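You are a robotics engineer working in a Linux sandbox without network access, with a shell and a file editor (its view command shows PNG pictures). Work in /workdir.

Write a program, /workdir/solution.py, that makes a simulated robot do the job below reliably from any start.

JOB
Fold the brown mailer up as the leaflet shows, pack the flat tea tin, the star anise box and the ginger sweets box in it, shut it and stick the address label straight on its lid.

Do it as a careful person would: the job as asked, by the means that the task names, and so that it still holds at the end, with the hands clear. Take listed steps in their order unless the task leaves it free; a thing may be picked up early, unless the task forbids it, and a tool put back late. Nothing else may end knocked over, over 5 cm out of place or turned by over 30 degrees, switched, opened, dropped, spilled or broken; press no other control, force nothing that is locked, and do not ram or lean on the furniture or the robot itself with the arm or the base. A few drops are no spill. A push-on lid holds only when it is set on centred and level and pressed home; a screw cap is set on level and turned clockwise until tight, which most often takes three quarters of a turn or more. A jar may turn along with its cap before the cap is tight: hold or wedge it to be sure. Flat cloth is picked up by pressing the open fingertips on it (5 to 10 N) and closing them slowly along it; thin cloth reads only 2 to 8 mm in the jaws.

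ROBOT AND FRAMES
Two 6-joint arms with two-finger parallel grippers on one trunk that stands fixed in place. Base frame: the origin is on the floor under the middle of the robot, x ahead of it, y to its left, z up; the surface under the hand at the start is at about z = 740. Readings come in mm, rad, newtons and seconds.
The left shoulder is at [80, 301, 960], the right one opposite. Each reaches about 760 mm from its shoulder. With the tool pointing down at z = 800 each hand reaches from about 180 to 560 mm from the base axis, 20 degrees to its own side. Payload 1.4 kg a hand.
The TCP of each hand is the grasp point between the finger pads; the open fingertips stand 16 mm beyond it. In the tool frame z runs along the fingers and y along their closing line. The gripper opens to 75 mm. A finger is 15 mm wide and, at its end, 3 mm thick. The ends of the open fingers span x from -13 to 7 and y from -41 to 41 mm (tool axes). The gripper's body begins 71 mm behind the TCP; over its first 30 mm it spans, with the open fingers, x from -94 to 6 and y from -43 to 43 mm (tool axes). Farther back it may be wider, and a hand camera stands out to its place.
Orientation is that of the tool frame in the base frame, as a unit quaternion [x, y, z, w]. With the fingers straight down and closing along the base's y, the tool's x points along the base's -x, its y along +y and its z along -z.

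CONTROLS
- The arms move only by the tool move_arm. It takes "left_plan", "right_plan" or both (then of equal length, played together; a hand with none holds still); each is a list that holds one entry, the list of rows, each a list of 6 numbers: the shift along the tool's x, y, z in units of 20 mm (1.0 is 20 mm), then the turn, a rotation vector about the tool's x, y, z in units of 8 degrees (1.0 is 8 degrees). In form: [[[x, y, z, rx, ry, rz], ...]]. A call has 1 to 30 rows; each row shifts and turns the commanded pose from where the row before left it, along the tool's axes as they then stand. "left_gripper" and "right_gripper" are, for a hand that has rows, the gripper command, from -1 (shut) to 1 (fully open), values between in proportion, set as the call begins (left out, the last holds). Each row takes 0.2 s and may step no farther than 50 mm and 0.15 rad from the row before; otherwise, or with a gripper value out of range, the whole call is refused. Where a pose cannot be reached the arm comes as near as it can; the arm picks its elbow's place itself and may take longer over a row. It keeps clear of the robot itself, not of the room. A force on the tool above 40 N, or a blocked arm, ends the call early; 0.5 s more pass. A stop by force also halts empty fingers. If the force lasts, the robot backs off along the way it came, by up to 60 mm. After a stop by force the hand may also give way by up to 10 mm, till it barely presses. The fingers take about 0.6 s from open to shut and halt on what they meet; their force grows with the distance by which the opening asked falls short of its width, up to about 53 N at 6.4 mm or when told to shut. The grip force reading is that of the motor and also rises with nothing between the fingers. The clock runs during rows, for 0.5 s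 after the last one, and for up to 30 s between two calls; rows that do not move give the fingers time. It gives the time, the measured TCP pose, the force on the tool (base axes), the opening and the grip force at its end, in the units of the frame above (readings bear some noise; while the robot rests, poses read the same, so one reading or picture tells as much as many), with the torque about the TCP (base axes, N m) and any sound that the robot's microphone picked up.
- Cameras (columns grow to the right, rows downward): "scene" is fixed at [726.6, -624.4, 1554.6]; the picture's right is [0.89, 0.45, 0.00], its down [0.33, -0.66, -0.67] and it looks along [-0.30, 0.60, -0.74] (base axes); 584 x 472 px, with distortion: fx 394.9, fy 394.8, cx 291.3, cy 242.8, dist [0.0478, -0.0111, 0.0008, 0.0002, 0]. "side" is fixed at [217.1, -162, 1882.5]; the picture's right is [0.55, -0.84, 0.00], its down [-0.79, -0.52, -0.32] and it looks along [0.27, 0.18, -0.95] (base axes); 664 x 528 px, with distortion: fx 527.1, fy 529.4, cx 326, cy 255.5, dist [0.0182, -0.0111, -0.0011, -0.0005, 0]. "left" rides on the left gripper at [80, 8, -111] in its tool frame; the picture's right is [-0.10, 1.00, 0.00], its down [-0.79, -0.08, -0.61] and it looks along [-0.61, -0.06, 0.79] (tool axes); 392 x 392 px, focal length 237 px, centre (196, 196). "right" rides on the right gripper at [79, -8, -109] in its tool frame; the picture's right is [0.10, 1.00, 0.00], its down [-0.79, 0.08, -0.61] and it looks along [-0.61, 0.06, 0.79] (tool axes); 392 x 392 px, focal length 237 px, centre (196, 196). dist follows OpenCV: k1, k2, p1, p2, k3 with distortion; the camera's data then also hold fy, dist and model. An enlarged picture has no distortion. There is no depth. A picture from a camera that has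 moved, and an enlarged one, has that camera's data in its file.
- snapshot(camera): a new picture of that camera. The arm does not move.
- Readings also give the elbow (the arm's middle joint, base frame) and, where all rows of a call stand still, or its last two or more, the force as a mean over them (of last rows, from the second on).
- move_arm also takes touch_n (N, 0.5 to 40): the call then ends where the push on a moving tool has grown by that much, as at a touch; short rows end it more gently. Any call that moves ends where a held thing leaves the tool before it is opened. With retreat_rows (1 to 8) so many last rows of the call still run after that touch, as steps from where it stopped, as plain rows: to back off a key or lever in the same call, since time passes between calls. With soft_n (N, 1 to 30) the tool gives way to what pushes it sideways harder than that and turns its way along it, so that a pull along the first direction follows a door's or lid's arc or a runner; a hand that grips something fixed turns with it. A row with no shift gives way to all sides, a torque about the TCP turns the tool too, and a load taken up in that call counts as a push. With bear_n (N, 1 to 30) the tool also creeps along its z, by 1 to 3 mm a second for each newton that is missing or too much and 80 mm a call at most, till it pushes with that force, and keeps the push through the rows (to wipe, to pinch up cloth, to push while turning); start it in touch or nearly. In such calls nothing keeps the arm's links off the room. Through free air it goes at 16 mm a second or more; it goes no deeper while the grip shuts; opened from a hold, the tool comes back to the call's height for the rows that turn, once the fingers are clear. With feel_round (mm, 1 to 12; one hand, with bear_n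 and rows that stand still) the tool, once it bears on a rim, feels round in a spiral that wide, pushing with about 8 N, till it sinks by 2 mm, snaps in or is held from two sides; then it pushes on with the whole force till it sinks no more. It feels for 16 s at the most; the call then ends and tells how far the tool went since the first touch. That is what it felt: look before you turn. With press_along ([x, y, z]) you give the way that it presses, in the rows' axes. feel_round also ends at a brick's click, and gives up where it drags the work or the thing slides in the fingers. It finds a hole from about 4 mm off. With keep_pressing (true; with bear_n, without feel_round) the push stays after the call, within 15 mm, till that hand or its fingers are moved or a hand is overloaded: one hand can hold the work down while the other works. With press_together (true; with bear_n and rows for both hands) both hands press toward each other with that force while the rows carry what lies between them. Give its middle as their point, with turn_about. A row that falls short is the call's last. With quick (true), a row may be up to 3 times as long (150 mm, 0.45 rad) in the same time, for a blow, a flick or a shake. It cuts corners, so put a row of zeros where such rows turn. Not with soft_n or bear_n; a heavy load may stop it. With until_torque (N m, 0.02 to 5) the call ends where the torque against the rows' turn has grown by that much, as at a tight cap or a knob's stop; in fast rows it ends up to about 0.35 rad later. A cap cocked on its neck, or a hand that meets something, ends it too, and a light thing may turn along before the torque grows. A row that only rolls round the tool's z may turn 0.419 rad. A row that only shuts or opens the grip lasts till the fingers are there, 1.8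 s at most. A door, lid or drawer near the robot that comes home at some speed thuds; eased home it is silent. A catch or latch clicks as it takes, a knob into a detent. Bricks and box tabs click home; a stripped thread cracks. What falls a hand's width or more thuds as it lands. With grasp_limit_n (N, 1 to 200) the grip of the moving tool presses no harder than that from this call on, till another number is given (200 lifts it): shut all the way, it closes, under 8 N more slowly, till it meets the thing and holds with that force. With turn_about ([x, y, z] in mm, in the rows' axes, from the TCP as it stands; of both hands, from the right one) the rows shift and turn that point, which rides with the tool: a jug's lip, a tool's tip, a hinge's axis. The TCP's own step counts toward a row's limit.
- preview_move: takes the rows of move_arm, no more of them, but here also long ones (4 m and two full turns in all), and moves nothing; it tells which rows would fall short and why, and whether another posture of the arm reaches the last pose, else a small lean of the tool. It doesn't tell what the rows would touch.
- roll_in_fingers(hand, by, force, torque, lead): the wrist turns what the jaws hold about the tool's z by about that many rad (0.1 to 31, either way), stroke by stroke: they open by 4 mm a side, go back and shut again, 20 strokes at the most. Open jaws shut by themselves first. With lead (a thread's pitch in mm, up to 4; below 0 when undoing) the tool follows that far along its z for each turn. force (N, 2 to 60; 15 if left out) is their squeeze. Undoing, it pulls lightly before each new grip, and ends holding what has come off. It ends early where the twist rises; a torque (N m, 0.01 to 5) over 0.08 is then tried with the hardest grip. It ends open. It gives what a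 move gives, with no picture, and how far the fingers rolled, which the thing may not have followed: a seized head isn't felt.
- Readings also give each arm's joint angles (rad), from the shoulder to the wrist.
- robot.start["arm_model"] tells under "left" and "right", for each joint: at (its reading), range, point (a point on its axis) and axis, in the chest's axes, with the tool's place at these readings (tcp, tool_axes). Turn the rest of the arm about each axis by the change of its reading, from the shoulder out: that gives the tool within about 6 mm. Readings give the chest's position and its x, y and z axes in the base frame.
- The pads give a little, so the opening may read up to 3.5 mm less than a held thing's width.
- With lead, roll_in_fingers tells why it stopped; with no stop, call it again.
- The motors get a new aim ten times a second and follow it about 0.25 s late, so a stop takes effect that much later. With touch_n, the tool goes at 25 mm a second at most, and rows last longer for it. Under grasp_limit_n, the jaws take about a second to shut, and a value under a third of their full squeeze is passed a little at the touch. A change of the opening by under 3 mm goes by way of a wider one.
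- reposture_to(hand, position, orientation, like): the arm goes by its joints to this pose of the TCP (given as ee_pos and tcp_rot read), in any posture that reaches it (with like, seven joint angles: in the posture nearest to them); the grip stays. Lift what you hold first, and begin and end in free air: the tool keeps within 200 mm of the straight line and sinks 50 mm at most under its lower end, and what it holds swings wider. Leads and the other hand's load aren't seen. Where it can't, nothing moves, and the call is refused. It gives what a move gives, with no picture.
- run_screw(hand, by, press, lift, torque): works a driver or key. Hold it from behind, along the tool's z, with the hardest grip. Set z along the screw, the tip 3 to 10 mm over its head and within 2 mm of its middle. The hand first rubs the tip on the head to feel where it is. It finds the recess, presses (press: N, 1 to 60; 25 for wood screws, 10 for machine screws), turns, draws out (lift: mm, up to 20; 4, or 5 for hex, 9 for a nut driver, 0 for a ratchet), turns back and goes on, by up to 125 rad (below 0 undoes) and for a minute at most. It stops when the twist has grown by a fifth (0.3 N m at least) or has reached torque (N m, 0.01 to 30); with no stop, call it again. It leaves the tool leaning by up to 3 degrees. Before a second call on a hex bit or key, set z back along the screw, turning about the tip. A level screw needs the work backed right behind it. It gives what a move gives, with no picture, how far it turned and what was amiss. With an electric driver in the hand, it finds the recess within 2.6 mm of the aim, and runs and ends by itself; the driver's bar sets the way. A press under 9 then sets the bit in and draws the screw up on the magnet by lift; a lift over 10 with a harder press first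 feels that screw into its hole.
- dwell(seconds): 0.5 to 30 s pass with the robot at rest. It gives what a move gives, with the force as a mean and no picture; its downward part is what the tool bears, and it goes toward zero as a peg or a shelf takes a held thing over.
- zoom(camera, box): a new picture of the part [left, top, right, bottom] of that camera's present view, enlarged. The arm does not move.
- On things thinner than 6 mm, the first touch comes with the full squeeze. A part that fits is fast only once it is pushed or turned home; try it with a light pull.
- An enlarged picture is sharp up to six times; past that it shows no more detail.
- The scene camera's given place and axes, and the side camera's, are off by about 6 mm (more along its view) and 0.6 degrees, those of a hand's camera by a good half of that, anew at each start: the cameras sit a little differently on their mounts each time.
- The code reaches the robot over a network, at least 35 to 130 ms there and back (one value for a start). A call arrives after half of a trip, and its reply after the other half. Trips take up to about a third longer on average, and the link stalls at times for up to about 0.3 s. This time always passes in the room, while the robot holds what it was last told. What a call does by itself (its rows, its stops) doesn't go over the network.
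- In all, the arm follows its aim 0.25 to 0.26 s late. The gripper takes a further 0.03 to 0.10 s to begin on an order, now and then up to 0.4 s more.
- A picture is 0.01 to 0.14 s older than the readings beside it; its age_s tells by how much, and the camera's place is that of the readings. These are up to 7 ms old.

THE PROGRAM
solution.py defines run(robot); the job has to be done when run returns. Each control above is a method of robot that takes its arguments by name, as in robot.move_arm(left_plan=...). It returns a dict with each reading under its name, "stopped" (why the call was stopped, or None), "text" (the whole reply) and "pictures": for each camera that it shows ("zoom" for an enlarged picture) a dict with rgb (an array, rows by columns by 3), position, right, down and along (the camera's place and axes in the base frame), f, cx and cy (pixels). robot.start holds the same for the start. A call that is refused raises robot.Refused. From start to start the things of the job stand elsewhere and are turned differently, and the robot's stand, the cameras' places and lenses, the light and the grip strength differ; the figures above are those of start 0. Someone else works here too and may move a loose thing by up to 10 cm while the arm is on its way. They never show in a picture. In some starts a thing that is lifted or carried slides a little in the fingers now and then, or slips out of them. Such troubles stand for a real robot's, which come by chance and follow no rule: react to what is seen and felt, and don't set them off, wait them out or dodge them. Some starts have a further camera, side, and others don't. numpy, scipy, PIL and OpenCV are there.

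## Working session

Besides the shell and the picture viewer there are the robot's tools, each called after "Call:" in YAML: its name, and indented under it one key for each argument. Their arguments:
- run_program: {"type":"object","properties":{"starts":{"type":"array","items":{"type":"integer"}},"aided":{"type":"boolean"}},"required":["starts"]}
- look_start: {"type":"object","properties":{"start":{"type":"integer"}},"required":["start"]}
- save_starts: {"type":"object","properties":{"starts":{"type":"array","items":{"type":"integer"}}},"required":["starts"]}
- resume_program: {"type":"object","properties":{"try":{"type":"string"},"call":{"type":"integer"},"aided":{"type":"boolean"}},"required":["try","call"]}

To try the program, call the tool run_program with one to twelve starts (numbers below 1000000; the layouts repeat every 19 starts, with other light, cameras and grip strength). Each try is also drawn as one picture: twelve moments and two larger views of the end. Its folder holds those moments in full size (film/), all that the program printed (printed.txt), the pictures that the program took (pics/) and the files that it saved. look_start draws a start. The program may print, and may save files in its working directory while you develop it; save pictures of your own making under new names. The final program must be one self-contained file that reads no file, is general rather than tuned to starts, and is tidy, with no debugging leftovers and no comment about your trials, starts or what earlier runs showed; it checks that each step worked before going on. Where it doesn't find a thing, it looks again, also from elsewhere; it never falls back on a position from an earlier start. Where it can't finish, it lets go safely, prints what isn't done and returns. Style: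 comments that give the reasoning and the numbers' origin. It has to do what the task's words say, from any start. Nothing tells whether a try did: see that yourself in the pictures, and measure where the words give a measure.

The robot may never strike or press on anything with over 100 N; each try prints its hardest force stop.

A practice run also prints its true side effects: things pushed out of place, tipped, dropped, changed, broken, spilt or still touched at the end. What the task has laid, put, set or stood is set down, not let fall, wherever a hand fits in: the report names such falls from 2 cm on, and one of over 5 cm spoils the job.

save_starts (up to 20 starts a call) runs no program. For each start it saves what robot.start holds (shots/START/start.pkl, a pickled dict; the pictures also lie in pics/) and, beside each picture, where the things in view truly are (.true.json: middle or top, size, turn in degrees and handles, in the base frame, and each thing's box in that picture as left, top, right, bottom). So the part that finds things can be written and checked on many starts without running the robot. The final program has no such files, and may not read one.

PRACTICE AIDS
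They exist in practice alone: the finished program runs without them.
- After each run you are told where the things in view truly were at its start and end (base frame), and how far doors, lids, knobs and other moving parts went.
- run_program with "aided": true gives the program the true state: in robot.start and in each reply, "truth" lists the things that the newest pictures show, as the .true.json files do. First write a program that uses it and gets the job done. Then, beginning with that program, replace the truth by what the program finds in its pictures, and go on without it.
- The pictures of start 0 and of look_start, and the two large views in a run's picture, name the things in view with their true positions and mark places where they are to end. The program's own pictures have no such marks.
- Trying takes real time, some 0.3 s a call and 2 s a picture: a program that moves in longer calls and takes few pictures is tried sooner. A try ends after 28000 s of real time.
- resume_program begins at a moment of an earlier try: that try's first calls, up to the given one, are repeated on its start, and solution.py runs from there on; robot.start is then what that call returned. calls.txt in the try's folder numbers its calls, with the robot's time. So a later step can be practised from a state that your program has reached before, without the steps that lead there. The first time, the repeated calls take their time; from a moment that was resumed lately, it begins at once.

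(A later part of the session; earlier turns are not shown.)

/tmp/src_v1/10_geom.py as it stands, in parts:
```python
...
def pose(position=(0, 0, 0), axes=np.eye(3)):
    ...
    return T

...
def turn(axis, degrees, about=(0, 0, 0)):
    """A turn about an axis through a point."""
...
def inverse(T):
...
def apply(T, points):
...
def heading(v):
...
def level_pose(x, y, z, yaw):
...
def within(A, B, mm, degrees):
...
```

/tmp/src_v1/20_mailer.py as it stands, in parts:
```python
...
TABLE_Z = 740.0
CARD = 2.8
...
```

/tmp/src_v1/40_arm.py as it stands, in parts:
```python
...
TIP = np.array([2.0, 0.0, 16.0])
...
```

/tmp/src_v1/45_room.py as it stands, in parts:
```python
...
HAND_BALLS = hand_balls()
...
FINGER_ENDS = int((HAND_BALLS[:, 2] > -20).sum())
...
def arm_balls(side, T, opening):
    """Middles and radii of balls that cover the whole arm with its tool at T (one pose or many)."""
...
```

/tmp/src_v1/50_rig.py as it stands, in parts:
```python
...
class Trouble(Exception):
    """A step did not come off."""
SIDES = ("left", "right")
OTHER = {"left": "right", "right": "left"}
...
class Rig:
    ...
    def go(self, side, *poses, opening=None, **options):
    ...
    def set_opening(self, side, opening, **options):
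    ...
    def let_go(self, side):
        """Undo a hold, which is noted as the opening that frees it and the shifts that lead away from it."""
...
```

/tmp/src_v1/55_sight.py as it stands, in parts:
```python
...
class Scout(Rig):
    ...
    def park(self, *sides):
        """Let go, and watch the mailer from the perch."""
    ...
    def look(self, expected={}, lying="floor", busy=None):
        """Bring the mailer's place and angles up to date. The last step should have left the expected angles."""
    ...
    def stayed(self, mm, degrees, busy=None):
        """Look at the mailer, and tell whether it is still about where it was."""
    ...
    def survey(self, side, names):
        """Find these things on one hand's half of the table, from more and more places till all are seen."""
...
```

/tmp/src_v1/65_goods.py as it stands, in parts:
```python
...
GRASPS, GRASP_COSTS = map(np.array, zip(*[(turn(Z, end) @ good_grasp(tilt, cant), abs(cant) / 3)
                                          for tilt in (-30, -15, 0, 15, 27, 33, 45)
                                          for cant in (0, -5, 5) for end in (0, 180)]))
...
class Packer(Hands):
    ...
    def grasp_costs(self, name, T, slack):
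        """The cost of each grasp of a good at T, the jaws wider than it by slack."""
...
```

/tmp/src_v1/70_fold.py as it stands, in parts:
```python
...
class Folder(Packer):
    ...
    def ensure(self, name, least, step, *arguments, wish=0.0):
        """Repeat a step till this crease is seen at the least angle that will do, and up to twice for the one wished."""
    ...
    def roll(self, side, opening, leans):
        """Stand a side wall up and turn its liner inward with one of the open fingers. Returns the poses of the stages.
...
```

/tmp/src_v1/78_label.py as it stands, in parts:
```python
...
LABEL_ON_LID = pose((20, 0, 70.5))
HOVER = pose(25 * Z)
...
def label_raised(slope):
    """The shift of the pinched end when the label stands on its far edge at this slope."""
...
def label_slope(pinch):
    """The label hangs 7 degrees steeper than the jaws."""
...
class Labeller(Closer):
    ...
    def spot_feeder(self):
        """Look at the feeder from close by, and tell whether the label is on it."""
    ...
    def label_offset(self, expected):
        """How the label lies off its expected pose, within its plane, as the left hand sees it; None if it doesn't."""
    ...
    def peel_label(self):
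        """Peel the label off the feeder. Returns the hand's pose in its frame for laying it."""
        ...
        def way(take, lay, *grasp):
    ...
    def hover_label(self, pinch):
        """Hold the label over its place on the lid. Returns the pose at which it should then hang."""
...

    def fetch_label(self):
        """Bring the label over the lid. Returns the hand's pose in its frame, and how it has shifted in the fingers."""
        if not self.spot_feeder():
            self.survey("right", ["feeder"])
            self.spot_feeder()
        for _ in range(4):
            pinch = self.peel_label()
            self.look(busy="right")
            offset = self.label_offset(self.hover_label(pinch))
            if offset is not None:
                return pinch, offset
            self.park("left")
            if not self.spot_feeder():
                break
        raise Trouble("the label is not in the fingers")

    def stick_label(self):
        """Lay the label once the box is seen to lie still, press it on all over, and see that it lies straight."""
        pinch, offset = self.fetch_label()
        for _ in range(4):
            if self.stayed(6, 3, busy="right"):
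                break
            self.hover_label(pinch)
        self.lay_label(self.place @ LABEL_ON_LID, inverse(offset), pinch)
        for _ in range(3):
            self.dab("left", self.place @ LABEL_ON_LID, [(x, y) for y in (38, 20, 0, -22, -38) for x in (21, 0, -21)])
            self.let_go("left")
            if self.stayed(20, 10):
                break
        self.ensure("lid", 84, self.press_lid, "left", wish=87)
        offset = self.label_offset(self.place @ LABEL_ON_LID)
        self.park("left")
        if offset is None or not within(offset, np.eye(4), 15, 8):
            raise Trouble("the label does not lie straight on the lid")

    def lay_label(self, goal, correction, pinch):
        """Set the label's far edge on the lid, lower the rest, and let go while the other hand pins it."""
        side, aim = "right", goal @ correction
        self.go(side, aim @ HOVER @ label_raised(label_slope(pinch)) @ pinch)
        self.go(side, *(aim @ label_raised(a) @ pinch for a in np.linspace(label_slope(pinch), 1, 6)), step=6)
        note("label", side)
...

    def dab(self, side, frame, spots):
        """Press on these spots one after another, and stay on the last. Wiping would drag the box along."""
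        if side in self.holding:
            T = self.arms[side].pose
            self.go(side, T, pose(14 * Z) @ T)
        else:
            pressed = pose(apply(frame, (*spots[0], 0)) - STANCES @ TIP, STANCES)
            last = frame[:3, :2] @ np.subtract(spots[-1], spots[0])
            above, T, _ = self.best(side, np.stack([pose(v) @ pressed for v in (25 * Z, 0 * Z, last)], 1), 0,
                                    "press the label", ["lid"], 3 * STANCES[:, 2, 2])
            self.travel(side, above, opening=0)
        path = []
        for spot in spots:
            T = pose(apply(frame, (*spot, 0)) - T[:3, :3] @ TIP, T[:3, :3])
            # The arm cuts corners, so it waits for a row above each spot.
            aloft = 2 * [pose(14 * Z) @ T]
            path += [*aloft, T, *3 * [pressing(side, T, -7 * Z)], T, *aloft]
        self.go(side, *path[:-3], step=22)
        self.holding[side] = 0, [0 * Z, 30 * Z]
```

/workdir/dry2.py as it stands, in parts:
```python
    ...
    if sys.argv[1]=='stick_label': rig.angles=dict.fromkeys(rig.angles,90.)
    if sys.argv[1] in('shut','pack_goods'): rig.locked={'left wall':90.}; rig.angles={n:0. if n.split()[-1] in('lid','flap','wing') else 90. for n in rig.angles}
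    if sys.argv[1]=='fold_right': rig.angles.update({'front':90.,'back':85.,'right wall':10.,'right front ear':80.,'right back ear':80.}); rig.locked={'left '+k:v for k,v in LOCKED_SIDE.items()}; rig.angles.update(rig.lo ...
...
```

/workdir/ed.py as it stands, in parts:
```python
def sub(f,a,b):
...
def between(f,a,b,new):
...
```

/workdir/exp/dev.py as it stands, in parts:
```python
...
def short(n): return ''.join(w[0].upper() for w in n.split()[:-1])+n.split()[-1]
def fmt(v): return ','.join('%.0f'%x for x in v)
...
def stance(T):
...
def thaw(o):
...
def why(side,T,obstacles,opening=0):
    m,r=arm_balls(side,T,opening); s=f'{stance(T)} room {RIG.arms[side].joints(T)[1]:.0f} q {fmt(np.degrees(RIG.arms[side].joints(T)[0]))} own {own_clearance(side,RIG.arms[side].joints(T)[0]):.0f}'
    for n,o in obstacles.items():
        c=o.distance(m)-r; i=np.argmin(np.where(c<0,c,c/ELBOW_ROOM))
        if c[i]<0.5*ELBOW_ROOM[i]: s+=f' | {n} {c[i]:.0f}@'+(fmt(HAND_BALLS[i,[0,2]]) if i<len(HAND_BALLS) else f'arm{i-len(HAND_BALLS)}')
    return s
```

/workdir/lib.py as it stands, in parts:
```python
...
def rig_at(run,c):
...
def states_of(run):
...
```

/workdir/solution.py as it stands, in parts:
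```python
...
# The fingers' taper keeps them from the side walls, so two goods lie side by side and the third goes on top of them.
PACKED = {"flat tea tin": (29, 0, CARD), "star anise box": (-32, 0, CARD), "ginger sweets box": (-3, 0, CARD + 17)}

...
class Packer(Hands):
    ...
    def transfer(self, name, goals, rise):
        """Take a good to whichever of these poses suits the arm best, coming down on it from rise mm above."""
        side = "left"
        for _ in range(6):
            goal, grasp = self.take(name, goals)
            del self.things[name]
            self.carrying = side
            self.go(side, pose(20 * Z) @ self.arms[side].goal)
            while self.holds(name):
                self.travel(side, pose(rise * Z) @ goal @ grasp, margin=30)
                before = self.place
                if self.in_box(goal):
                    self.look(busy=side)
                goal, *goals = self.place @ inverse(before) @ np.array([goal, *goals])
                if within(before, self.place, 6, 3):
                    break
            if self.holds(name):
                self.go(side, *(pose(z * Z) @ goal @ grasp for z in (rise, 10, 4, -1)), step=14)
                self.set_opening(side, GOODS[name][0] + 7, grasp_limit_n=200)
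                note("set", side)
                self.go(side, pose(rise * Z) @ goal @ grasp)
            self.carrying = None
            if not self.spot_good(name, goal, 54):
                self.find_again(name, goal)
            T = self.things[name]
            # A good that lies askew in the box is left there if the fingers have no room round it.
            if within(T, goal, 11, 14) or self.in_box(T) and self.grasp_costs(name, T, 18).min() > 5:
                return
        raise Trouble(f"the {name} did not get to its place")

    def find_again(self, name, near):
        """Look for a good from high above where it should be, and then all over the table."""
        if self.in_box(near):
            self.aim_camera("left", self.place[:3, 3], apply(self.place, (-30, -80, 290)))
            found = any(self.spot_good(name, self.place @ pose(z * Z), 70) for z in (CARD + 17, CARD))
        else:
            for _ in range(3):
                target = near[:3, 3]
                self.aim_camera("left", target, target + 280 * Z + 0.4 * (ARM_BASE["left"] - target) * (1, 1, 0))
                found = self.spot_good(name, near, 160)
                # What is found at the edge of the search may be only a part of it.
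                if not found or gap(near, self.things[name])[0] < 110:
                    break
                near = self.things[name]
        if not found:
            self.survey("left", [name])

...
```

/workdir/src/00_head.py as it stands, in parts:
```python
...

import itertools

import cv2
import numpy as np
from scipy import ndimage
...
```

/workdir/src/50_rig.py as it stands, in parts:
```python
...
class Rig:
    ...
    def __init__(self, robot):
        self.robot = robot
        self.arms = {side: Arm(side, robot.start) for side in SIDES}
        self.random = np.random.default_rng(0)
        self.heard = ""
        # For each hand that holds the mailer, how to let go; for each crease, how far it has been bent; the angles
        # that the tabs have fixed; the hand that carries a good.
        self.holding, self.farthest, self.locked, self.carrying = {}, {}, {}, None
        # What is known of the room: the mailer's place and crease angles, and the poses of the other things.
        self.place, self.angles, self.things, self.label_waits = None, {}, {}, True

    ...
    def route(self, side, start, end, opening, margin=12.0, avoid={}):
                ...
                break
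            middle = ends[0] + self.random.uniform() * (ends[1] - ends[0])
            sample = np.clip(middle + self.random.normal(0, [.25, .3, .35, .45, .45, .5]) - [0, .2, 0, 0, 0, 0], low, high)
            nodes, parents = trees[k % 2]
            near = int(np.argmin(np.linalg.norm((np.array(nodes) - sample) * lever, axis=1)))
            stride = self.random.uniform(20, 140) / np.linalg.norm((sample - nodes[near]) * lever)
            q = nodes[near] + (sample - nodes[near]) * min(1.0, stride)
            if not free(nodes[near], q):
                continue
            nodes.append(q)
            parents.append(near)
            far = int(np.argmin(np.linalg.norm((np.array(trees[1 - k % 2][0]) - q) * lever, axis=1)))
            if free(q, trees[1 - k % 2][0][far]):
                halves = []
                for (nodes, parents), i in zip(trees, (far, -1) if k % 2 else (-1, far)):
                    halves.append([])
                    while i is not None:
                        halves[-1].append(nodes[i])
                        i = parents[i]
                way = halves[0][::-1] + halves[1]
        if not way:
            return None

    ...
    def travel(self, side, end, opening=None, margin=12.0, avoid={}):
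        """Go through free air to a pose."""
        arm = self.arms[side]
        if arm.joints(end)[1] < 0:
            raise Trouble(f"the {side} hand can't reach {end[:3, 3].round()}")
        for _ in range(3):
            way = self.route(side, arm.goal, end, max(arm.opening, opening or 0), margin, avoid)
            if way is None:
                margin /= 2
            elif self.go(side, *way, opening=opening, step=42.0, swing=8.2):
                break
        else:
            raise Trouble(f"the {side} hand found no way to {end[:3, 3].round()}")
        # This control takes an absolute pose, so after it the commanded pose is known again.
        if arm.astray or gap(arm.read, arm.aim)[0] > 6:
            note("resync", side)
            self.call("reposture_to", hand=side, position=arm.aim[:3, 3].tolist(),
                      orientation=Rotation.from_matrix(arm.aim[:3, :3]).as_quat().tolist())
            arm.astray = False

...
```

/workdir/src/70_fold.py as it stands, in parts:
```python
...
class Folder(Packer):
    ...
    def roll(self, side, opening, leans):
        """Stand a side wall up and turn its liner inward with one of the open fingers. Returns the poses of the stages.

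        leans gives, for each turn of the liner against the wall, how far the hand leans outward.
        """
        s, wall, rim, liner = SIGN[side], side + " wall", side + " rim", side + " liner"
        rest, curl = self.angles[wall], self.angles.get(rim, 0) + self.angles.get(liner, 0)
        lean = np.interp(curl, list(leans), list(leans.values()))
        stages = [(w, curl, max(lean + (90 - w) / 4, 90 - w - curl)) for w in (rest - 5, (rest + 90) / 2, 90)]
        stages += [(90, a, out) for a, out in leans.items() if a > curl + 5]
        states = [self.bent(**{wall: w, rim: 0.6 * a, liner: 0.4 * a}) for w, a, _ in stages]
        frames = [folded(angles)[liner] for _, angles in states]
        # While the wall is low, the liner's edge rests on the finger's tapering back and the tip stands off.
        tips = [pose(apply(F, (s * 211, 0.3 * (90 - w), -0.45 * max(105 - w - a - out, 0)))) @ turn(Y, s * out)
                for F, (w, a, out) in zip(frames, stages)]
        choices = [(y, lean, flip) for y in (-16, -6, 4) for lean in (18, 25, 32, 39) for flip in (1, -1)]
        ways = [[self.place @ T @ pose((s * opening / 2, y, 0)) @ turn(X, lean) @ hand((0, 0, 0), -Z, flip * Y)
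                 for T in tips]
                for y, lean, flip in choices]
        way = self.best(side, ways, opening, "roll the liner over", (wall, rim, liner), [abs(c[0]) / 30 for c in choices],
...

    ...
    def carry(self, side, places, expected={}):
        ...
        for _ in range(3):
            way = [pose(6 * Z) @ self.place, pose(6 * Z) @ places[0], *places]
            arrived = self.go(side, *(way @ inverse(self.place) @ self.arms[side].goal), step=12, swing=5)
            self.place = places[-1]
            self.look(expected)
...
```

```bash
cd /workdir && sed -n '40,122p' src/45_room.py; grep -c "meet the other arm" runs/06[1-8]_start*/log.txt | grep -v ":0"; cat > /tmp/q1.py <<'E'
from lib import *
def near(r):
    a,b=[arm_balls(s,r.arms[s].pose,r.arms[s].opening) for s in SIDES]
    D=np.linalg.norm(a[0][:,None]-b[0],axis=2)-a[1][:,None]-b[1]; i,j=np.unravel_index(D.argmin(),D.shape)
    nm=lambda i: fmt(HAND_BALLS[i]) if i<len(HAND_BALLS) else f'arm{i-len(HAND_BALLS)}'
    return '%.0f L:%s R:%s'%(D.min(),nm(i),nm(j))
for c in (484,499,500,501,502,503,511,512,513,514,516,517,518,519):
    try:
        r=rig_at('68:702551',c); print(c,near(r),[stance(r.arms[s].pose) for s in SIDES],fmt(apply(inverse(r.place)@r.arms['right'].pose,TIP)))
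    except Exception as e: print(c,repr(e)[:50])
r=rig_at('68:163',332); r.angles.update({'left wall':30,'back':86,'lid':1,'left wing':-2}); print({short(k):round(v) for k,v in r.angles.items()})
r=rig_at('68:163',333); print({short(k):round(v) for k,v in r.angles.items()})
QUIET.clear()
try: r.roll('left',60,{20: 42, 50: 33, 70: 28, 90: 22, 108: 12, 122: 0})
except Exception as e: print(repr(e)[:80])
E
PYTHONPATH=. python3 /tmp/q1.py
```

```text
class Prism:
    """An obstacle: a convex outline in the frame T, between two heights."""

    def __init__(self, T, outline, low, high):
        self.frame, self.half = T @ pose((0, 0, (low + high) / 2)), (high - low) / 2
        self.outline = cv2.convexHull(np.array(outline, np.float32))[:, 0]
        edges = np.roll(self.outline, -1, 0) - self.outline
        self.normals = edges[:, ::-1] * (1, -1) / np.linalg.norm(edges, axis=1, keepdims=True)
        self.offsets = np.sum(self.normals * self.outline, 1)

    def distance(self, points):
        local = apply(inverse(self.frame), points.reshape(-1, 3)).T
        aside, above = (self.normals @ local[:2] - self.offsets[:, None]).max(0), abs(local[2]) - self.half
        outside = np.sqrt(np.maximum(aside, 0) ** 2 + np.maximum(above, 0) ** 2)
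        return (outside + np.minimum(np.maximum(aside, above), 0)).reshape(points.shape[:-1])


class Balls:
    """An arm as an obstacle to the other one."""

    def __init__(self, middles, radii):
        self.groups = [(cKDTree(middles[radii == r]), r) for r in np.unique(radii[radii > 11.9])]
        self.groups += [(cKDTree(middles[(radii > low) & (radii <= high)]), high - 1) for low, high in ((0, 5), (5, 11.9))]
        self.all = cKDTree(middles)

    def distance(self, points):
        distance = np.full(points.shape[:-1], 80.0)
        near = self.all.query(points, distance_upper_bound=120, eps=0.2)[0] < 120
        distance[near] = np.min([tree.query(points[near])[0] - r for tree, r in self.groups], 0)
        return distance


def block(T, low, high):
    return Prism(T, [(x, y) for x in (low[0], high[0]) for y in (low[1], high[1])], low[2], high[2])


def panel_prisms(place, angles):
    return {name: Prism(place @ move, PANELS[name][3], 0, CARD) for name, move in folded(angles).items()}


def own_clearance(side, q):
    """How far the arm is from where the robot, going by these joint readings, stops it.

    That is with the hand 70 mm off the axis of its shoulder or 50 off the upper arm's, or just within the slab's room.
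    """
    (middles, radii), n = arm_balls(side, linkage(side, q)[0], 0), len(HAND_BALLS)
    hand, size = middles[..., n - 1::-4, :], radii[n - 1::-4]
    upper_arm = np.linalg.norm(hand[..., None, :] - middles[..., None, n + 2:n + 7, :], axis=-1).min(-1) - 50
    shoulder = np.linalg.norm(hand - ARM_BASE[side] - np.minimum(hand[..., 2:], SHOULDER_Z) * Z, axis=-1) - 70
    slab = (FURNITURE["slab"].distance(middles) - radii).min(-1) + 11
    return np.minimum((np.minimum(upper_arm, shoulder) - size).min(-1), slab)


def clearance(arm, T, opening, obstacles):
    """The least distance from the arm to any obstacle, for one pose or many."""
    middles, radii = arm_balls(arm.side, T, opening)
    distances = [(o.distance(middles) - radii).min(-1) for o in obstacles.values()]
    return np.min([own_clearance(arm.side, arm.joints(T)[0]), *distances], 0)


def strain(arm, poses, opening, obstacles, touching=()):
    """A cost for each pose: 0 with room all round, about 1 for each thing that it grazes, and far more for a clash."""
    q, room = arm.joints(poses)
    cost = np.where(room < 0, 1e4, 1.5 * np.maximum(1 - room / 22, 0) ** 2 + np.maximum(8 - room, 0) ** 2)
    middles, radii = arm_balls(arm.side, poses[room >= 0], opening)
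    cost[room >= 0] += np.maximum(12 - own_clearance(arm.side, q[room >= 0]), 0)
    for name, obstacle in obstacles.items():
        clear = obstacle.distance(middles) - radii
        clear[:, :FINGER_ENDS] += 99 * (name in touching)
        near = np.clip(1 - clear / ELBOW_ROOM, 0, 1) ** 2
        cost[room >= 0] += 2 * near[:, FINGER_ENDS:].max(1) + near[:, :FINGER_ENDS].max(1) + np.maximum(-clear, 0).sum(1)
    return cost


def stances():
    """Orientations of a hand about 14 degrees apart that point level or down, and the neighbours of each."""
    axes = [spin(2, a) @ spin(1, np.radians(90 + dip)) @ spin(2, np.radians(np.arange(0, 360, 15)))
            for dip in (90, 78, 66, 54, 43, 32, 21, 10)
            for a in np.linspace(0, 2 * np.pi, int(26 * np.cos(np.radians(dip))) + 1, endpoint=False)]
    axes = np.concatenate(axes)
    apart, neighbours = cKDTree(axes.reshape(-1, 9)).query(axes.reshape(-1, 9), 24)
    return axes, neighbours, np.degrees(apart / np.sqrt(2))

runs/064_start128/log.txt:1
runs/068_start702551/log.txt:3Traceback (most recent call last):
  File "/tmp/q1.py", line 1, in <module>
    from lib import *
  File "/workdir/lib.py", line 2, in <module>
    exec(''.join(open(f).read() for f in sorted(glob.glob('/workdir/src/[0-8]*.py'))+['/workdir/exp/dev.py']))
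    ~~~~^^^^^^^^^^^^^^^^^^^^^^^^^^^^^^^^^^^^^^^^^^^^^^^^^^^^^^^^^^^^^^^^^^^^^^^^^^^^^^^^^^^^^^^^^^^^^^^^^^^^^^
  File "<string>", line 14, in <module>
ModuleNotFoundError: No module named 'cv2'
```

```bash
cd /workdir && sed -n '4,38p' src/45_room.py; PYTHONPATH=.:$PYTHONPATH python3 /tmp/q1.py
```

```text
def hand_balls():
    """The hand as balls (x, y, z, radius, share of the opening), from the figures given and pictures of it."""
    balls = []
    # A finger is a wedge of 15 degrees whose one edge runs straight while the other flares toward -x.
    for z, back in ((13.5, -3), (8, -8), (2, -13), (-6, -19), (-16, -27), (-28, -37), (-41, -52), (-54, -80)):
        r = max(2.5, 1.25 + 0.15 * (16 - z))
        for x in np.linspace(7 - r, back, int(np.ceil((7 - r - back) / (2.2 * r))) + 1):
            balls += [(x, s * (1.25 + 0.15 * (16 - z)), z, r, s / 2) for s in (1, -1)]
    balls += [(x, y, -80, 15, 0) for x in (-8, -32, -56, -80) for y in (-29, 0, 29)]
    balls += [(-44, 0, z, 32, 0) for z in (-112, -140, -166)] + [(-80, 0, -108, 18, 0)]
    balls += [(x, 0, -111, 12, 0) for x in (0, 20, 40, 60)] + [(80, 0, -111, 24, 0)]
    return np.array(balls)


HAND_BALLS = hand_balls()
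# So many balls come first that make up the fingers' ends, which may touch the work.
FINGER_ENDS = int((HAND_BALLS[:, 2] > -20).sum())
# The clearance that each ball would like: little at the fingertips, whose place is known best.
ELBOW_ROOM = np.r_[np.minimum(4 + 0.2 * (16 - HAND_BALLS[:, 2]), 20), [25] * 12]
# The skin of the shut fingers' ends.
FINGER_SKIN = np.array([(x, y, 16 - s) for s in np.arange(0, 40, 2.0) for x in np.linspace(-3 - 0.84 * s, 7, 3 + int(s / 10))
                        for y in (-2.6 - 0.27 * s, 2.6 + 0.27 * s)])


def arm_balls(side, T, opening):
    """Middles and radii of balls that cover the whole arm with its tool at T (one pose or many)."""
    _, p, axes = linkage(side, joints_for(side, T)[0])
    local = HAND_BALLS[:, :3] + np.outer(HAND_BALLS[:, 4] * opening, Y)
    hand = local @ np.swapaxes(T[..., :3, :3], -1, -2) + T[..., None, :3, 3]
    p, lean = np.moveaxis(p, -2, 0), axes[..., 4, :]
    wrist = [p[4] + 62 * lean, (p[3] + p[4]) / 2 + 40 * lean]
    links = [p[k] + t * (p[k + 1] - p[k]) for k in (1, 2) for t in (0.2, 0.4, 0.6, 0.8, 1.0)]
    return np.concatenate([hand, np.stack(wrist + links, -2)], -2), np.r_[HAND_BALLS[:, 3], [40] * 12]

484 198 L:-3,-2,14,2,-0 R:-80,-12,-54,12,-0 ['-49/56/-180', '106/55/-180'] 44,-60,45
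499 83 L:-27,-6,-16,6,-0 R:arm0 ['-78/53/176', '106/55/-180'] 42,-59,45
500 24 L:-80,-12,-54,12,-0 R:-80,-29,-80,15,0 ['-23/12/-99', '105/55/180'] 42,-57,45
501 24 L:-80,-12,-54,12,-0 R:-80,-29,-80,15,0 ['-23/12/-99', '105/55/180'] 42,-57,45
502 56 L:-80,12,-54,12,0 R:arm0 ['-28/28/-113', '105/55/180'] 41,-57,45
503 48 L:-80,-12,-54,12,-0 R:-80,0,-108,18,0 ['-28/28/-113', '105/55/180'] 41,-57,45
511 25 L:-80,-12,-54,12,-0 R:arm0 ['-82/60/172', '105/55/180'] 43,-59,45
512 13 L:-80,-12,-54,12,-0 R:arm0 ['-82/60/171', '105/55/180'] 43,-59,45
513 12 L:-80,-12,-54,12,-0 R:arm0 ['-83/60/170', '105/55/180'] 43,-59,45
514 10 L:-80,-12,-54,12,-0 R:arm0 ['-83/60/170', '105/55/180'] 43,-59,45
516 14 L:-80,-12,-54,12,-0 R:arm0 ['-98/58/153', '105/55/180'] 43,-59,45
517 12 L:-80,-12,-54,12,-0 R:arm0 ['-99/58/151', '105/55/180'] 42,-59,45
518 14 L:-80,-12,-54,12,-0 R:arm0 ['-100/58/151', '105/55/180'] 46,-60,56
519 14 L:-80,-12,-54,12,-0 R:arm0 ['-100/58/151', '105/55/180'] 46,-60,56
{'front': 90, 'back': 86, 'lid': 1, 'flap': -3, 'RFear': 85, 'RBear': 84, 'Rwall': 12, 'Rrim': 1, 'Rliner': 2, 'Rwing': -1, 'LFear': 87, 'LBear': 85, 'Lwall': 30, 'Lrim': 0, 'Lliner': -1, 'Lwing': -2}
{'front': 89, 'back': 86, 'lid': 1, 'flap': 0, 'RFear': 86, 'RBear': 82, 'Rwall': 10, 'Rrim': 1, 'Rliner': 3, 'Rwing': -1, 'LFear': 90, 'LBear': 80, 'Lwall': 30, 'Lrim': 1, 'Lliner': 4, 'Lwing': -2}
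    -60/28/100 -57/38/105 -55/45/109 -50/53/115 -46/57/120 -40/62/127 -23/68/145 9/72/-180 WHY -60/28/100 room 25 q 33,47,115,24,-63,-14 own 62 | table -8@4,14 | star anise box 8@-30,-54 | left liner -2@-5,-6
    l roll the liner over cost max 67.6 at 0, mean 7.7
Trouble('the left hand has no room to roll the liner over')
```

```bash
cd /workdir && cat > /tmp/q2.py <<'E'
from lib import *
def near(A):
    a,b=[arm_balls(s,A[s].pose,A[s].opening) for s in SIDES]
    D=np.linalg.norm(a[0][:,None]-b[0],axis=2)-a[1][:,None]-b[1]; i,j=np.unravel_index(D.argmin(),D.shape)
    nm=lambda i: fmt(HAND_BALLS[i,[0,2]]) if i<len(HAND_BALLS) else f'a{i-len(HAND_BALLS)}'
    return D.min(),'%s|%s'%(nm(i),nm(j))
for run in ('65:116','65:128','65:130','65:131','65:133','65:135','65:144'):
    best={}
    for n,S in states_of(run):
        A=thaw(S['arms']); d,w=near(A); k=S.get('next') or 'x'
        if d<best.get(k,(45,))[0]: best[k]=(d,w,n)
    print(run,'; '.join('%s %.0f %s'%(k[:8],*v[:2]) for k,v in best.items()))
# packing
for n,S in states_of('65:130'):
    if S.get('next')=='pack_goods': break
r=rig_at('65:130',n)
for tx in (29,24,20,16):
    r.things['flat tea tin']=r.place@pose((tx,5,CARD))
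    print('tin',tx,[round(min((r.grasp_costs('star anise box',r.place@pose(g)@turn(Z,e),6)+GRASP_COSTS).min() for e in (0,180)),1) for g in [(x,0,CARD) for x in (-32,-35,-38,-41,-44)]+[(tx,0,CARD+17),(0,0,CARD+33)]])
print('tin itself',[round(min((r.grasp_costs('flat tea tin',r.place@pose((x,0,CARD))@turn(Z,e),6)+GRASP_COSTS).min() for e in (0,180)),1) for x in (26,29,32,35)])
E
time PYTHONPATH=.:$PYTHONPATH OMP_NUM_THREADS=1 python3 /tmp/q2.py; sed -n '160,211p' src/65_goods.py
```

```text
65:116 x 30 80,-111|1,14; fold_lef 42 -8,-80|-80,-54; fold_rig 42 a0|a0; shut 2 -80,-54|-56,-80; stick_la 15 2,-6|-3,14
65:128 x 31 a1|-3,14; raise_wa 27 -32,-80|80,-111; fold_lef 43 -8,-80|-80,-54; fold_rig 33 a0|a0; shut 4 -80,-54|-56,-80; stick_la 16 4,2|-3,14
65:130 x 34 a11|-80,-80; raise_wa 39 -80,-54|80,-111; fold_lef 43 -8,-80|-80,-54; fold_rig 23 a0|a0; shut 2 -80,-54|-56,-80; stick_la 15 2,-6|-3,14
65:131 x 36 -5,-54|-3,14; raise_wa 38 -80,-54|80,-111; fold_lef 38 -8,-80|-80,-54; fold_rig 32 a0|a0; shut 1 -80,-54|-56,-80; stick_la 15 -5,-6|4,14
65:133 x 34 a1|-3,14; lay_out 37 -80,-80|-80,-80; raise_wa 20 -80,-80|80,-111; fold_lef 44 -8,-80|-80,-54; fold_rig 45 a1|a0; shut 0 -80,-54|-56,-80; stick_la 14 2,-6|-3,14
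65:135 x 31 80,-111|1,14; raise_wa 39 -80,-54|80,-111; fold_lef 42 -8,-80|-80,-54; fold_rig 40 a0|a0; shut 13 -80,-54|-80,-80; stick_la 14 2,-6|-3,14
65:144 x 36 a0|-3,14; raise_wa 19 -80,-80|80,-111; fold_lef 38 -8,-80|-80,-54; fold_rig 30 a0|a0; shut -2 -80,-54|-56,-80; stick_la 12 -5,-6|4,14
tin 29 [np.float64(3.1), np.float64(3.4), np.float64(4.3), np.float64(5.7), np.float64(7.9), np.float64(0.3), np.float64(0.0)]
tin 24 [np.float64(11.5), np.float64(4.8), np.float64(4.7), np.float64(5.9), np.float64(7.9), np.float64(0.0), np.float64(0.0)]
tin 20 [np.float64(27.4), np.float64(22.4), np.float64(7.5), np.float64(6.4), np.float64(8.1), np.float64(0.0), np.float64(0.0)]
tin 16 [np.float64(34.5), np.float64(38.0), np.float64(30.0), np.float64(12.8), np.float64(8.8), np.float64(0.0), np.float64(0.0)]
tin itself [np.float64(2.0), np.float64(2.4), np.float64(3.1), np.float64(4.2)]
        """By how many mm the feeder and the leaflet come too near to these points."""
        return sum(max(22 - obstacle(name, T).distance(points).min(), 0)
                   for name, T in self.things.items() if name not in GOODS)

    def slide_plan(self, goal):
        """The places through which the flat blank is slid to a goal, and the points that its edge passes."""
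        middle = pose(65 * Y)
        start, end = self.place @ middle, goal @ middle
        fewest = 1 + int(max(np.divide(gap(start, end), (130, 40))))
        plans = []
        for n, x, y, delay in itertools.product(range(fewest, fewest + 3), (-30, 0, 30), (-40, 0, 40, 80), (1, 0.7, 1.4)):
            stops = [pose(blend(start, end, t)[:3, 3] + np.array([x, y, 0]) * (0 < t < 1),
                          blend(start, end, t ** delay)[:3, :3])
                     @ inverse(middle) for t in np.linspace(0, 1, n + 1)]
            legs = list(zip(stops, stops[1:]))
            swept = np.concatenate([apply(blend(*leg, u), BLANK_EDGE[0][::5]) for leg in legs for u in (0.25, 0.5, 0.75, 1)])
            cost = n + np.hypot(x, y) / 100 + sum(max(*np.divide(gap(*leg), (150, 42)), 1) - 1 for leg in legs) * 8
            plans.append((cost + self.crowding(swept) / 4, stops[1:], swept))
        return min(plans, key=lambda plan: plan[0])[1:]

    def clear_table(self, swept, goal):
        """Set aside the goods that the blank would run into, that would hinder a hand, or that are hard to reach."""
        passing, lying = cKDTree(swept), cKDTree(apply(goal, BLANK_EDGE[0]))
        base = ARM_BASE["left"] + TABLE_Z * Z

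        def leeway(spots):
            return np.minimum(passing.query(spots)[0] - 62, lying.query(spots)[0] - 100)

        grid = np.array([(x, y, TABLE_Z) for x in range(280, 620, 20) for y in range(380, 700, 20)])
        free = (abs(np.linalg.norm(grid - base, axis=1) - 435) < 125) & (leeway(grid) > 8)
        grid = grid[free & np.all([self.on_table(grid + 45 * toward(a)) for a in range(0, 360, 45)], 0)]
        for name in sorted(GOODS, key=lambda name: np.linalg.norm(self.things[name][:3, 3] - base)):
            T = self.things[name]
            if leeway(T[:3, 3]) < 0 or np.linalg.norm(T[:3, 3] - base) > 590 or self.grasp_costs(name, T, 18).min() > 3:
                apart = cKDTree([self.things[other][:3, 3] for other in GOODS if other != name]).query(grid)[0]
                spots = grid[np.argsort(grid[:, 1] + 0.3 * grid[:, 0] + 20 * np.maximum(108 - apart, 0))[:4]]
                self.transfer(name, [lengthwise(spot) for spot in spots], 50)

    def lay_out(self):
        """Bring the blank to the work place, far enough out for a hand to get between the slab and its front edge."""
        goal = min((pose((14, y, 0)) @ WORK_PLACE for y in range(-15, 50, 8)),
                   key=lambda T: self.crowding(apply(T, BLANK_EDGE[0])))
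        for attempt in range(14):
            stops, swept = self.slide_plan(goal)
            self.clear_table(swept, goal)
            if within(self.place, goal, max(9, 1.3 * attempt), max(4, 0.6 * attempt)):
                return
            for stop in stops:
                self.drag(stop)
                if not within(self.place, stop, 30, 12):
                    break
        raise Trouble("the blank did not slide to the work place")
real	0m11.612s
user	0m8.840s
sys	0m0.889s
```

```bash
cd /workdir && cat ed.py; grep -n "carrying\|PACKED\|give_up\|stick_label\|pack_goods" src/*.py dry2.py exp/*.py | grep -v "^src/80" | cut -c1-150 | head -30; cat dry2.py | cut -c1-260; cat > /tmp/e1.py <<'E'
from ed import *
sub('00','import itertools\n','import itertools\nfrom contextlib import suppress\nfrom functools import partial\n')
sub('45','''# The skin of the shut fingers' ends.''','''# The robot refuses to take an arm's links, of this radius, nearer to the other arm than this berth.
LINK_RADIUS, BERTH = 40, 12
# The skin of the shut fingers' ends.''')
sub('45','''    return np.concatenate([hand, np.stack(wrist + links, -2)], -2), np.r_[HAND_BALLS[:, 3], [40] * 12]''',
'''    return np.concatenate([hand, np.stack(wrist + links, -2)], -2), np.r_[HAND_BALLS[:, 3], [LINK_RADIUS] * 12]''')
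sub('45','''        self.groups = [(cKDTree(middles[radii == r]), r) for r in np.unique(radii[radii > 11.9])]''',
'''        self.groups = [(cKDTree(middles[radii == r]), r + BERTH * (r == LINK_RADIUS))
                       for r in np.unique(radii[radii > 11.9])]''')
sub('45','''        clear[:, :FINGER_ENDS] += 99 * (name in touching)
''','''        clear[:, :FINGER_ENDS] += 99 * (name in touching)
        clear[:, len(HAND_BALLS):] -= BERTH / 2 * (name == "arm")
''')
sub('50','''that the tabs have fixed; the hand that carries a good.
        self.holding, self.farthest, self.locked, self.carrying = {}, {}, {}, None
''','''that the tabs have fixed; the good in the left hand; the right hand's pose on the label that it has taken.
        self.holding, self.farthest, self.locked, self.carrying, self.on_label = {}, {}, {}, None, None
''')
sub('50','''            elif self.go(side, *way, opening=opening, step=42.0, swing=8.2):
                break
''','''                continue
            # Fingers that may still stand astride the card shut only once they are some 90 mm away.
            first = 3 if opening is not None and opening < arm.opening - 3 else 0
            legs = (way[:first], None), (way[first:] or way[-1:], opening)
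            if all(self.go(side, *poses, opening=width, step=42.0, swing=8.2) for poses, width in legs if poses):
                break
''')
sub('65','''PACKED = {"flat tea tin": (29, 0, CARD), "star anise box": (-32, 0, CARD), "ginger sweets box": (-3, 0, CARD + 17)}''',
'''# The second has a choice of spots, to leave a finger's room beside the first wherever that has come to lie.
PACKED = {"flat tea tin": [(29, 0, CARD)], "star anise box": [(x, 0, CARD) for x in (-32, -35, -38, -41, -45)],
          "ginger sweets box": [(-3, 0, CARD + 17)]}''')
sub('65','self.carrying = side','self.carrying = name')
sub('65','''    def find_again(self, name, near):''','''    def set_down(self):
        """Lower the good in the hand onto whatever is under it, and let it go."""
        side, arm = "left", self.arms["left"]
        x, y, z = apply(arm.pose, TIP)
        self.go(side, pose((TABLE_Z - z) * Z) @ arm.pose, step=8, touch_n=8)
        self.set_opening(side, arm.opening + 10, grasp_limit_n=200)
        self.go(side, pose(50 * Z) @ arm.goal)
        self.things[self.carrying], self.carrying = level_pose(x, y, TABLE_Z, heading(arm.pose[:3, 1])), None

    def find_again(self, name, near):''')
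sub('70','''        rest, curl = self.angles[wall], self.angles.get(rim, 0) + self.angles.get(liner, 0)
''','''        # Once stood up, a wall rests at 36 degrees or more. A finger aimed any lower would meet the table.
        rest, curl = max(self.angles[wall], 36), self.angles.get(rim, 0) + self.angles.get(liner, 0)
''')
sub('70','''            way = [pose(6 * Z) @ self.place, pose(6 * Z) @ places[0], *places]
            arrived = self.go(side, *(way @ inverse(self.place) @ self.arms[side].goal), step=12, swing=5)
''','''            way = [pose(6 * Z) @ self.place, pose(6 * Z) @ places[0], *places] @ inverse(self.place) @ self.arms[side].goal
            arrived = self.go(side, *way, step=12, swing=5)
            if not arrived:
                self.go(side, way[-1], step=8, swing=4)
            # The box may have turned in the fingers. With the grip eased it settles flat on the table.
            self.set_opening(side, self.arms[side].opening + 7)
            self.set_opening(side, 0)
''')
between('78','    def fetch_label(self):','    def dab(self, side, frame, spots):','''    def fetch_label(self):
        """Bring the label over the lid, and return how it has shifted in the fingers."""
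        for _ in range(4):
            if self.on_label is None:
                if not self.spot_feeder():
                    self.survey("right", ["feeder"])
                    self.spot_feeder()
                self.on_label = self.peel_label()
            self.look(busy="right")
            offset = self.label_offset(self.hover_label(self.on_label))
            if offset is not None:
                return offset
            self.park("left")
            if not self.spot_feeder():
                break
            self.on_label = None
        raise Trouble("the label is not in the fingers")

    def lay_label(self):
        """Once the box is seen to lie still, set the label's far edge on the lid, lower the rest and let go."""
        side, offset, pinch = "right", self.fetch_label(), self.on_label
        for _ in range(4):
            if self.stayed(6, 3, busy=side):
                break
            self.hover_label(pinch)
        aim = self.place @ LABEL_ON_LID @ inverse(offset)
        self.go(side, aim @ HOVER @ label_raised(label_slope(pinch)) @ pinch)
        self.go(side, *(aim @ label_raised(a) @ pinch for a in np.linspace(label_slope(pinch), 1, 6)), step=6)
        # The other hand pins it while the finger is drawn off the glue. If it can't, the glue alone has to hold it.
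        with suppress(Trouble):
            self.dab(OTHER[side], self.place @ LABEL_ON_LID, [(0, 32), (0, 12), (0, -6)])
        self.go(side, aim @ pose(-4 * Y) @ pinch, opening=9)
        self.go(side, aim @ pose((0, -20, -4)) @ pinch, aim @ pose((0, -45, 5)) @ pinch, step=6)

    def press_label(self):
        """Press the label on all over, and see that it lies straight."""
        self.park("right")
        for _ in range(3):
            self.dab("left", self.place @ LABEL_ON_LID, [(x, y) for y in (38, 20, 0, -22, -38) for x in (21, 0, -21)])
            self.let_go("left")
            if self.stayed(20, 10):
                break
        self.ensure("lid", 84, self.press_lid, "left", wish=87)
        offset = self.label_offset(self.place @ LABEL_ON_LID)
        self.park("left")
        if offset is None or not within(offset, np.eye(4), 15, 8):
            raise Trouble("the label does not lie straight on the lid")

''')
E
grep -n "note(" src/78_label.py src/80_job.py
```

```text
def sub(f,a,b):
    import glob
    f=glob.glob('/workdir/src/%s*'%f)[0] if f[0].isdigit() else f
    s=open(f).read(); assert s.count(a)==1,(a,s.count(a)); open(f,'w').write(s.replace(a,b))
def between(f,a,b,new):
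    import glob
    f=glob.glob('/workdir/src/%s*'%f)[0] if f[0].isdigit() else f
    s=open(f).read(); i=s.index(a); j=s.index(b,i) if b else len(s); open(f,'w').write(s[:i]+new+s[j:])
src/50_rig.py:32:        self.holding, self.farthest, self.locked, self.carrying = {}, {}, {}, None
src/65_goods.py:6:PACKED = {"flat tea tin": (29, 0, CARD), "star anise box": (-32, 0, CARD), "ginger sweets box": (-3, 0, CARD + 17)}
src/65_goods.py:118:            self.carrying = side
src/65_goods.py:133:            self.carrying = None
src/78_label.py:102:    def stick_label(self):
dry2.py:37:    if sys.argv[1]=='stick_label': rig.angles=dict.fromkeys(rig.angles,90.)
dry2.py:38:    if sys.argv[1] in('shut','pack_goods'): rig.locked={'left wall':90.}; rig.angles={n:0. if n.split()[-1] in('lid','flap','wing') else 90
exp/a.py:2:STEPS='get_bearings lay_out raise_walls turn_ears_in fold_left fold_right pack_goods shut stick_label'.split()
exp/a.py:10:def go(robot,first=None,last='stick_label'):
"""dry2.py layouts... : whole pipeline on ideal kinematics"""
import sys,json
from tr import truth as tt
exec(open('solution.py').read()); DRY=True
if os.environ.get('WP'): WORK_PLACE=level_pose(*eval(os.environ['WP']))
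exec(open('lib.py').read().split('\n',2)[2])
src=open('dry.py').read(); exec(src[src.index('class Mock'):src.index('t0=time')])
LEAF={0:(700,-219,-84),1:(593,-330,-110),2:(714,-268,-85),3:(579,-457,-72),4:(649,-294,-83),5:(602,-430,-89),6:(670,-439,-101),7:(720,-267,-96),8:(709,-424,-96),9:(769,-390,-91),10:(700,-300,-90),11:(662,-321,-88),12:(652,-221,-87),13:(599,-290,-109),14:(694,-
class D(J):
    def spot_good(s,name,near,reach):
        if reach==54: s.things[name]=near
        return True
    def holds(s,name): return True
    def on_table(s,p): return (p[...,0]>270)&(p[...,1]<680)
    def spot_feeder(s): near=s.things['feeder']@LABEL_ON_FEEDER; s.aim_camera('right',near[:3,3],near[:3,3]+215*Z+95*unit((ARM_BASE['right']-near[:3,3])*(1,1,0))); return True
    def label_offset(s,e): s.aim_camera('left',e[:3,3],e[:3,3]+(-10,60,230)); print('    cam',fmt(s.arms['left'].camera()[:3,3]-e[:3,3])); return np.eye(4)
    def draw_near(s,name): a=s.things[name]; J.draw_near(s,name); print('    drew',name[:4],fmt(a[:2,3]),'->',fmt(s.things[name][:2,3]))
    def transfer(s,name,*a): J.transfer(s,name,*a); print('    moved',name[:4],fmt(s.things[name][:2,3])) if a[1]==50 else 0
    def carry(s,side,places,*a): print('    carry',fmt(spot_of(places[-1]))) if len(places)==1 and a else 0; J.carry(s,side,places,*a)
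    def drag(s,g): print('    drag',fmt(g[:2,3]),int(heading(g[:3,0]))); J.drag(s,g)
_mv=Rig.move; NEAR={}
def mv(s,paths,*a,**k):
    if 'right' in paths and s.label_waits:
        P=[s.arms['right'].goal]+list(paths['right']); P=np.array([blend(a_,b_,t) for a_,b_ in zip(P,P[1:]) for t in(.25,.5,.75,1)])
        m_,r_=arm_balls('right',P,s.arms['right'].opening); F=s.things['feeder']
        for n_,o in(('label',block(F,(-30,-45,74),(30,45,76))),('feeder',obstacle('feeder',F)),('leaflet',obstacle('leaflet',s.things['leaflet']))):
            c=(o.distance(m_)-r_).min(); NEAR[n_]=min(NEAR.get(n_,(999,)),(round(c),'/'.join(f.name for f in traceback.extract_stack()[-5:-2])))
    return _mv(s,paths,*a,**k)
Rig.move=mv
for i in map(int,sys.argv[3:]):
    st0=pickle.load(open(f'shots/{i}/start.pkl','rb')); T=tt(i)
    m=Mock.__new__(Mock); m.t=0; m.n=0; m.truth=[]; m.start=st0; m.op={h:75 for h in SIDES}
    RIG=rig=D(m); CAL=[('52:39',85),('52:41',168),('52:45',163),('52:47',170),('52:50',155),('52:56',221),('52:49',133)]; cal=state_at(*CAL[i%7])['arms']; [setattr(rig.arms[h],'terms',cal[h].terms) for h in SIDES]; m.T={h:rig.arms[h].aim for h in SIDES}; m.las
    lp=lambda n:level_pose(*T[n]['centre'][:2],740,T[n]['yaw'])
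    rig.place=lp('brown mailer') if sys.argv[1]=='lay_out' else WORK_PLACE; rig.angles=dict.fromkeys(list(PANELS)[1:],0.)
    rig.things={**{n:lp(n) if sys.argv[1]=='lay_out' else level_pose(330+110*k,480,740,110) for k,n in enumerate(GOODS)},'feeder':lp('address label'),'leaflet':level_pose(*LEAF[i][:2],740,LEAF[i][2])}
    if sys.argv[1]=='stick_label': rig.angles=dict.fromkeys(rig.angles,90.)
    if sys.argv[1] in('shut','pack_goods'): rig.locked={'left wall':90.}; rig.angles={n:0. if n.split()[-1] in('lid','flap','wing') else 90. for n in rig.angles}
    if sys.argv[1]=='fold_right': rig.angles.update({'front':90.,'back':85.,'right wall':10.,'right front ear':80.,'right back ear':80.}); rig.locked={'left '+k:v for k,v in LOCKED_SIDE.items()}; rig.angles.update(rig.locked)
    QUIET.update(['under','path','lag','pry']); 
    if os.environ.get('V'): QUIET.remove('path')
    print('== layout',i,fmt(rig.place[:2,3]),T['brown mailer']['yaw']); t0=time.time()
    try:
        rig.park('right','left')
        if sys.argv[1]=='fold_right': U=pose(apply(rig.place,(-90,-6,20)))@pose(axes=rig.place[:3,:3])@turn(X,25)@hand((0,0,0),-Z,Y); U=max((U,U@turn(Z,180,TIP)),key=lambda u:rig.arms['left'].joints(u)[1]); rig.go('left',U,opening=24); rig.holding['left']=22,[
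        for s in STEPS[STEPS.index(sys.argv[1]):STEPS.index(sys.argv[2])+1]: getattr(rig,s)()
    except Trouble as e: print('    TROUBLE',e,[f.name for f in traceback.extract_tb(e.__traceback__)][1:])
    print('    %d calls %.0f s cpu %.0f'%(m.n,m.t,time.time()-t0),*[f'{k} {v[0]} {v[1]};' for k,v in NEAR.items() if v[0]<15]); NEAR.clear()
src/78_label.py:36:        note("found", "feeder", T, shares)
src/78_label.py:45:            note("views", "label", [view])
src/78_label.py:48:            note("label at", spot_of(T), shares * 100)
src/78_label.py:75:        note("label", side)
src/78_label.py:126:        note("label", side)
src/80_job.py:30:                note("again", traceback.format_exc()[-80:])
```

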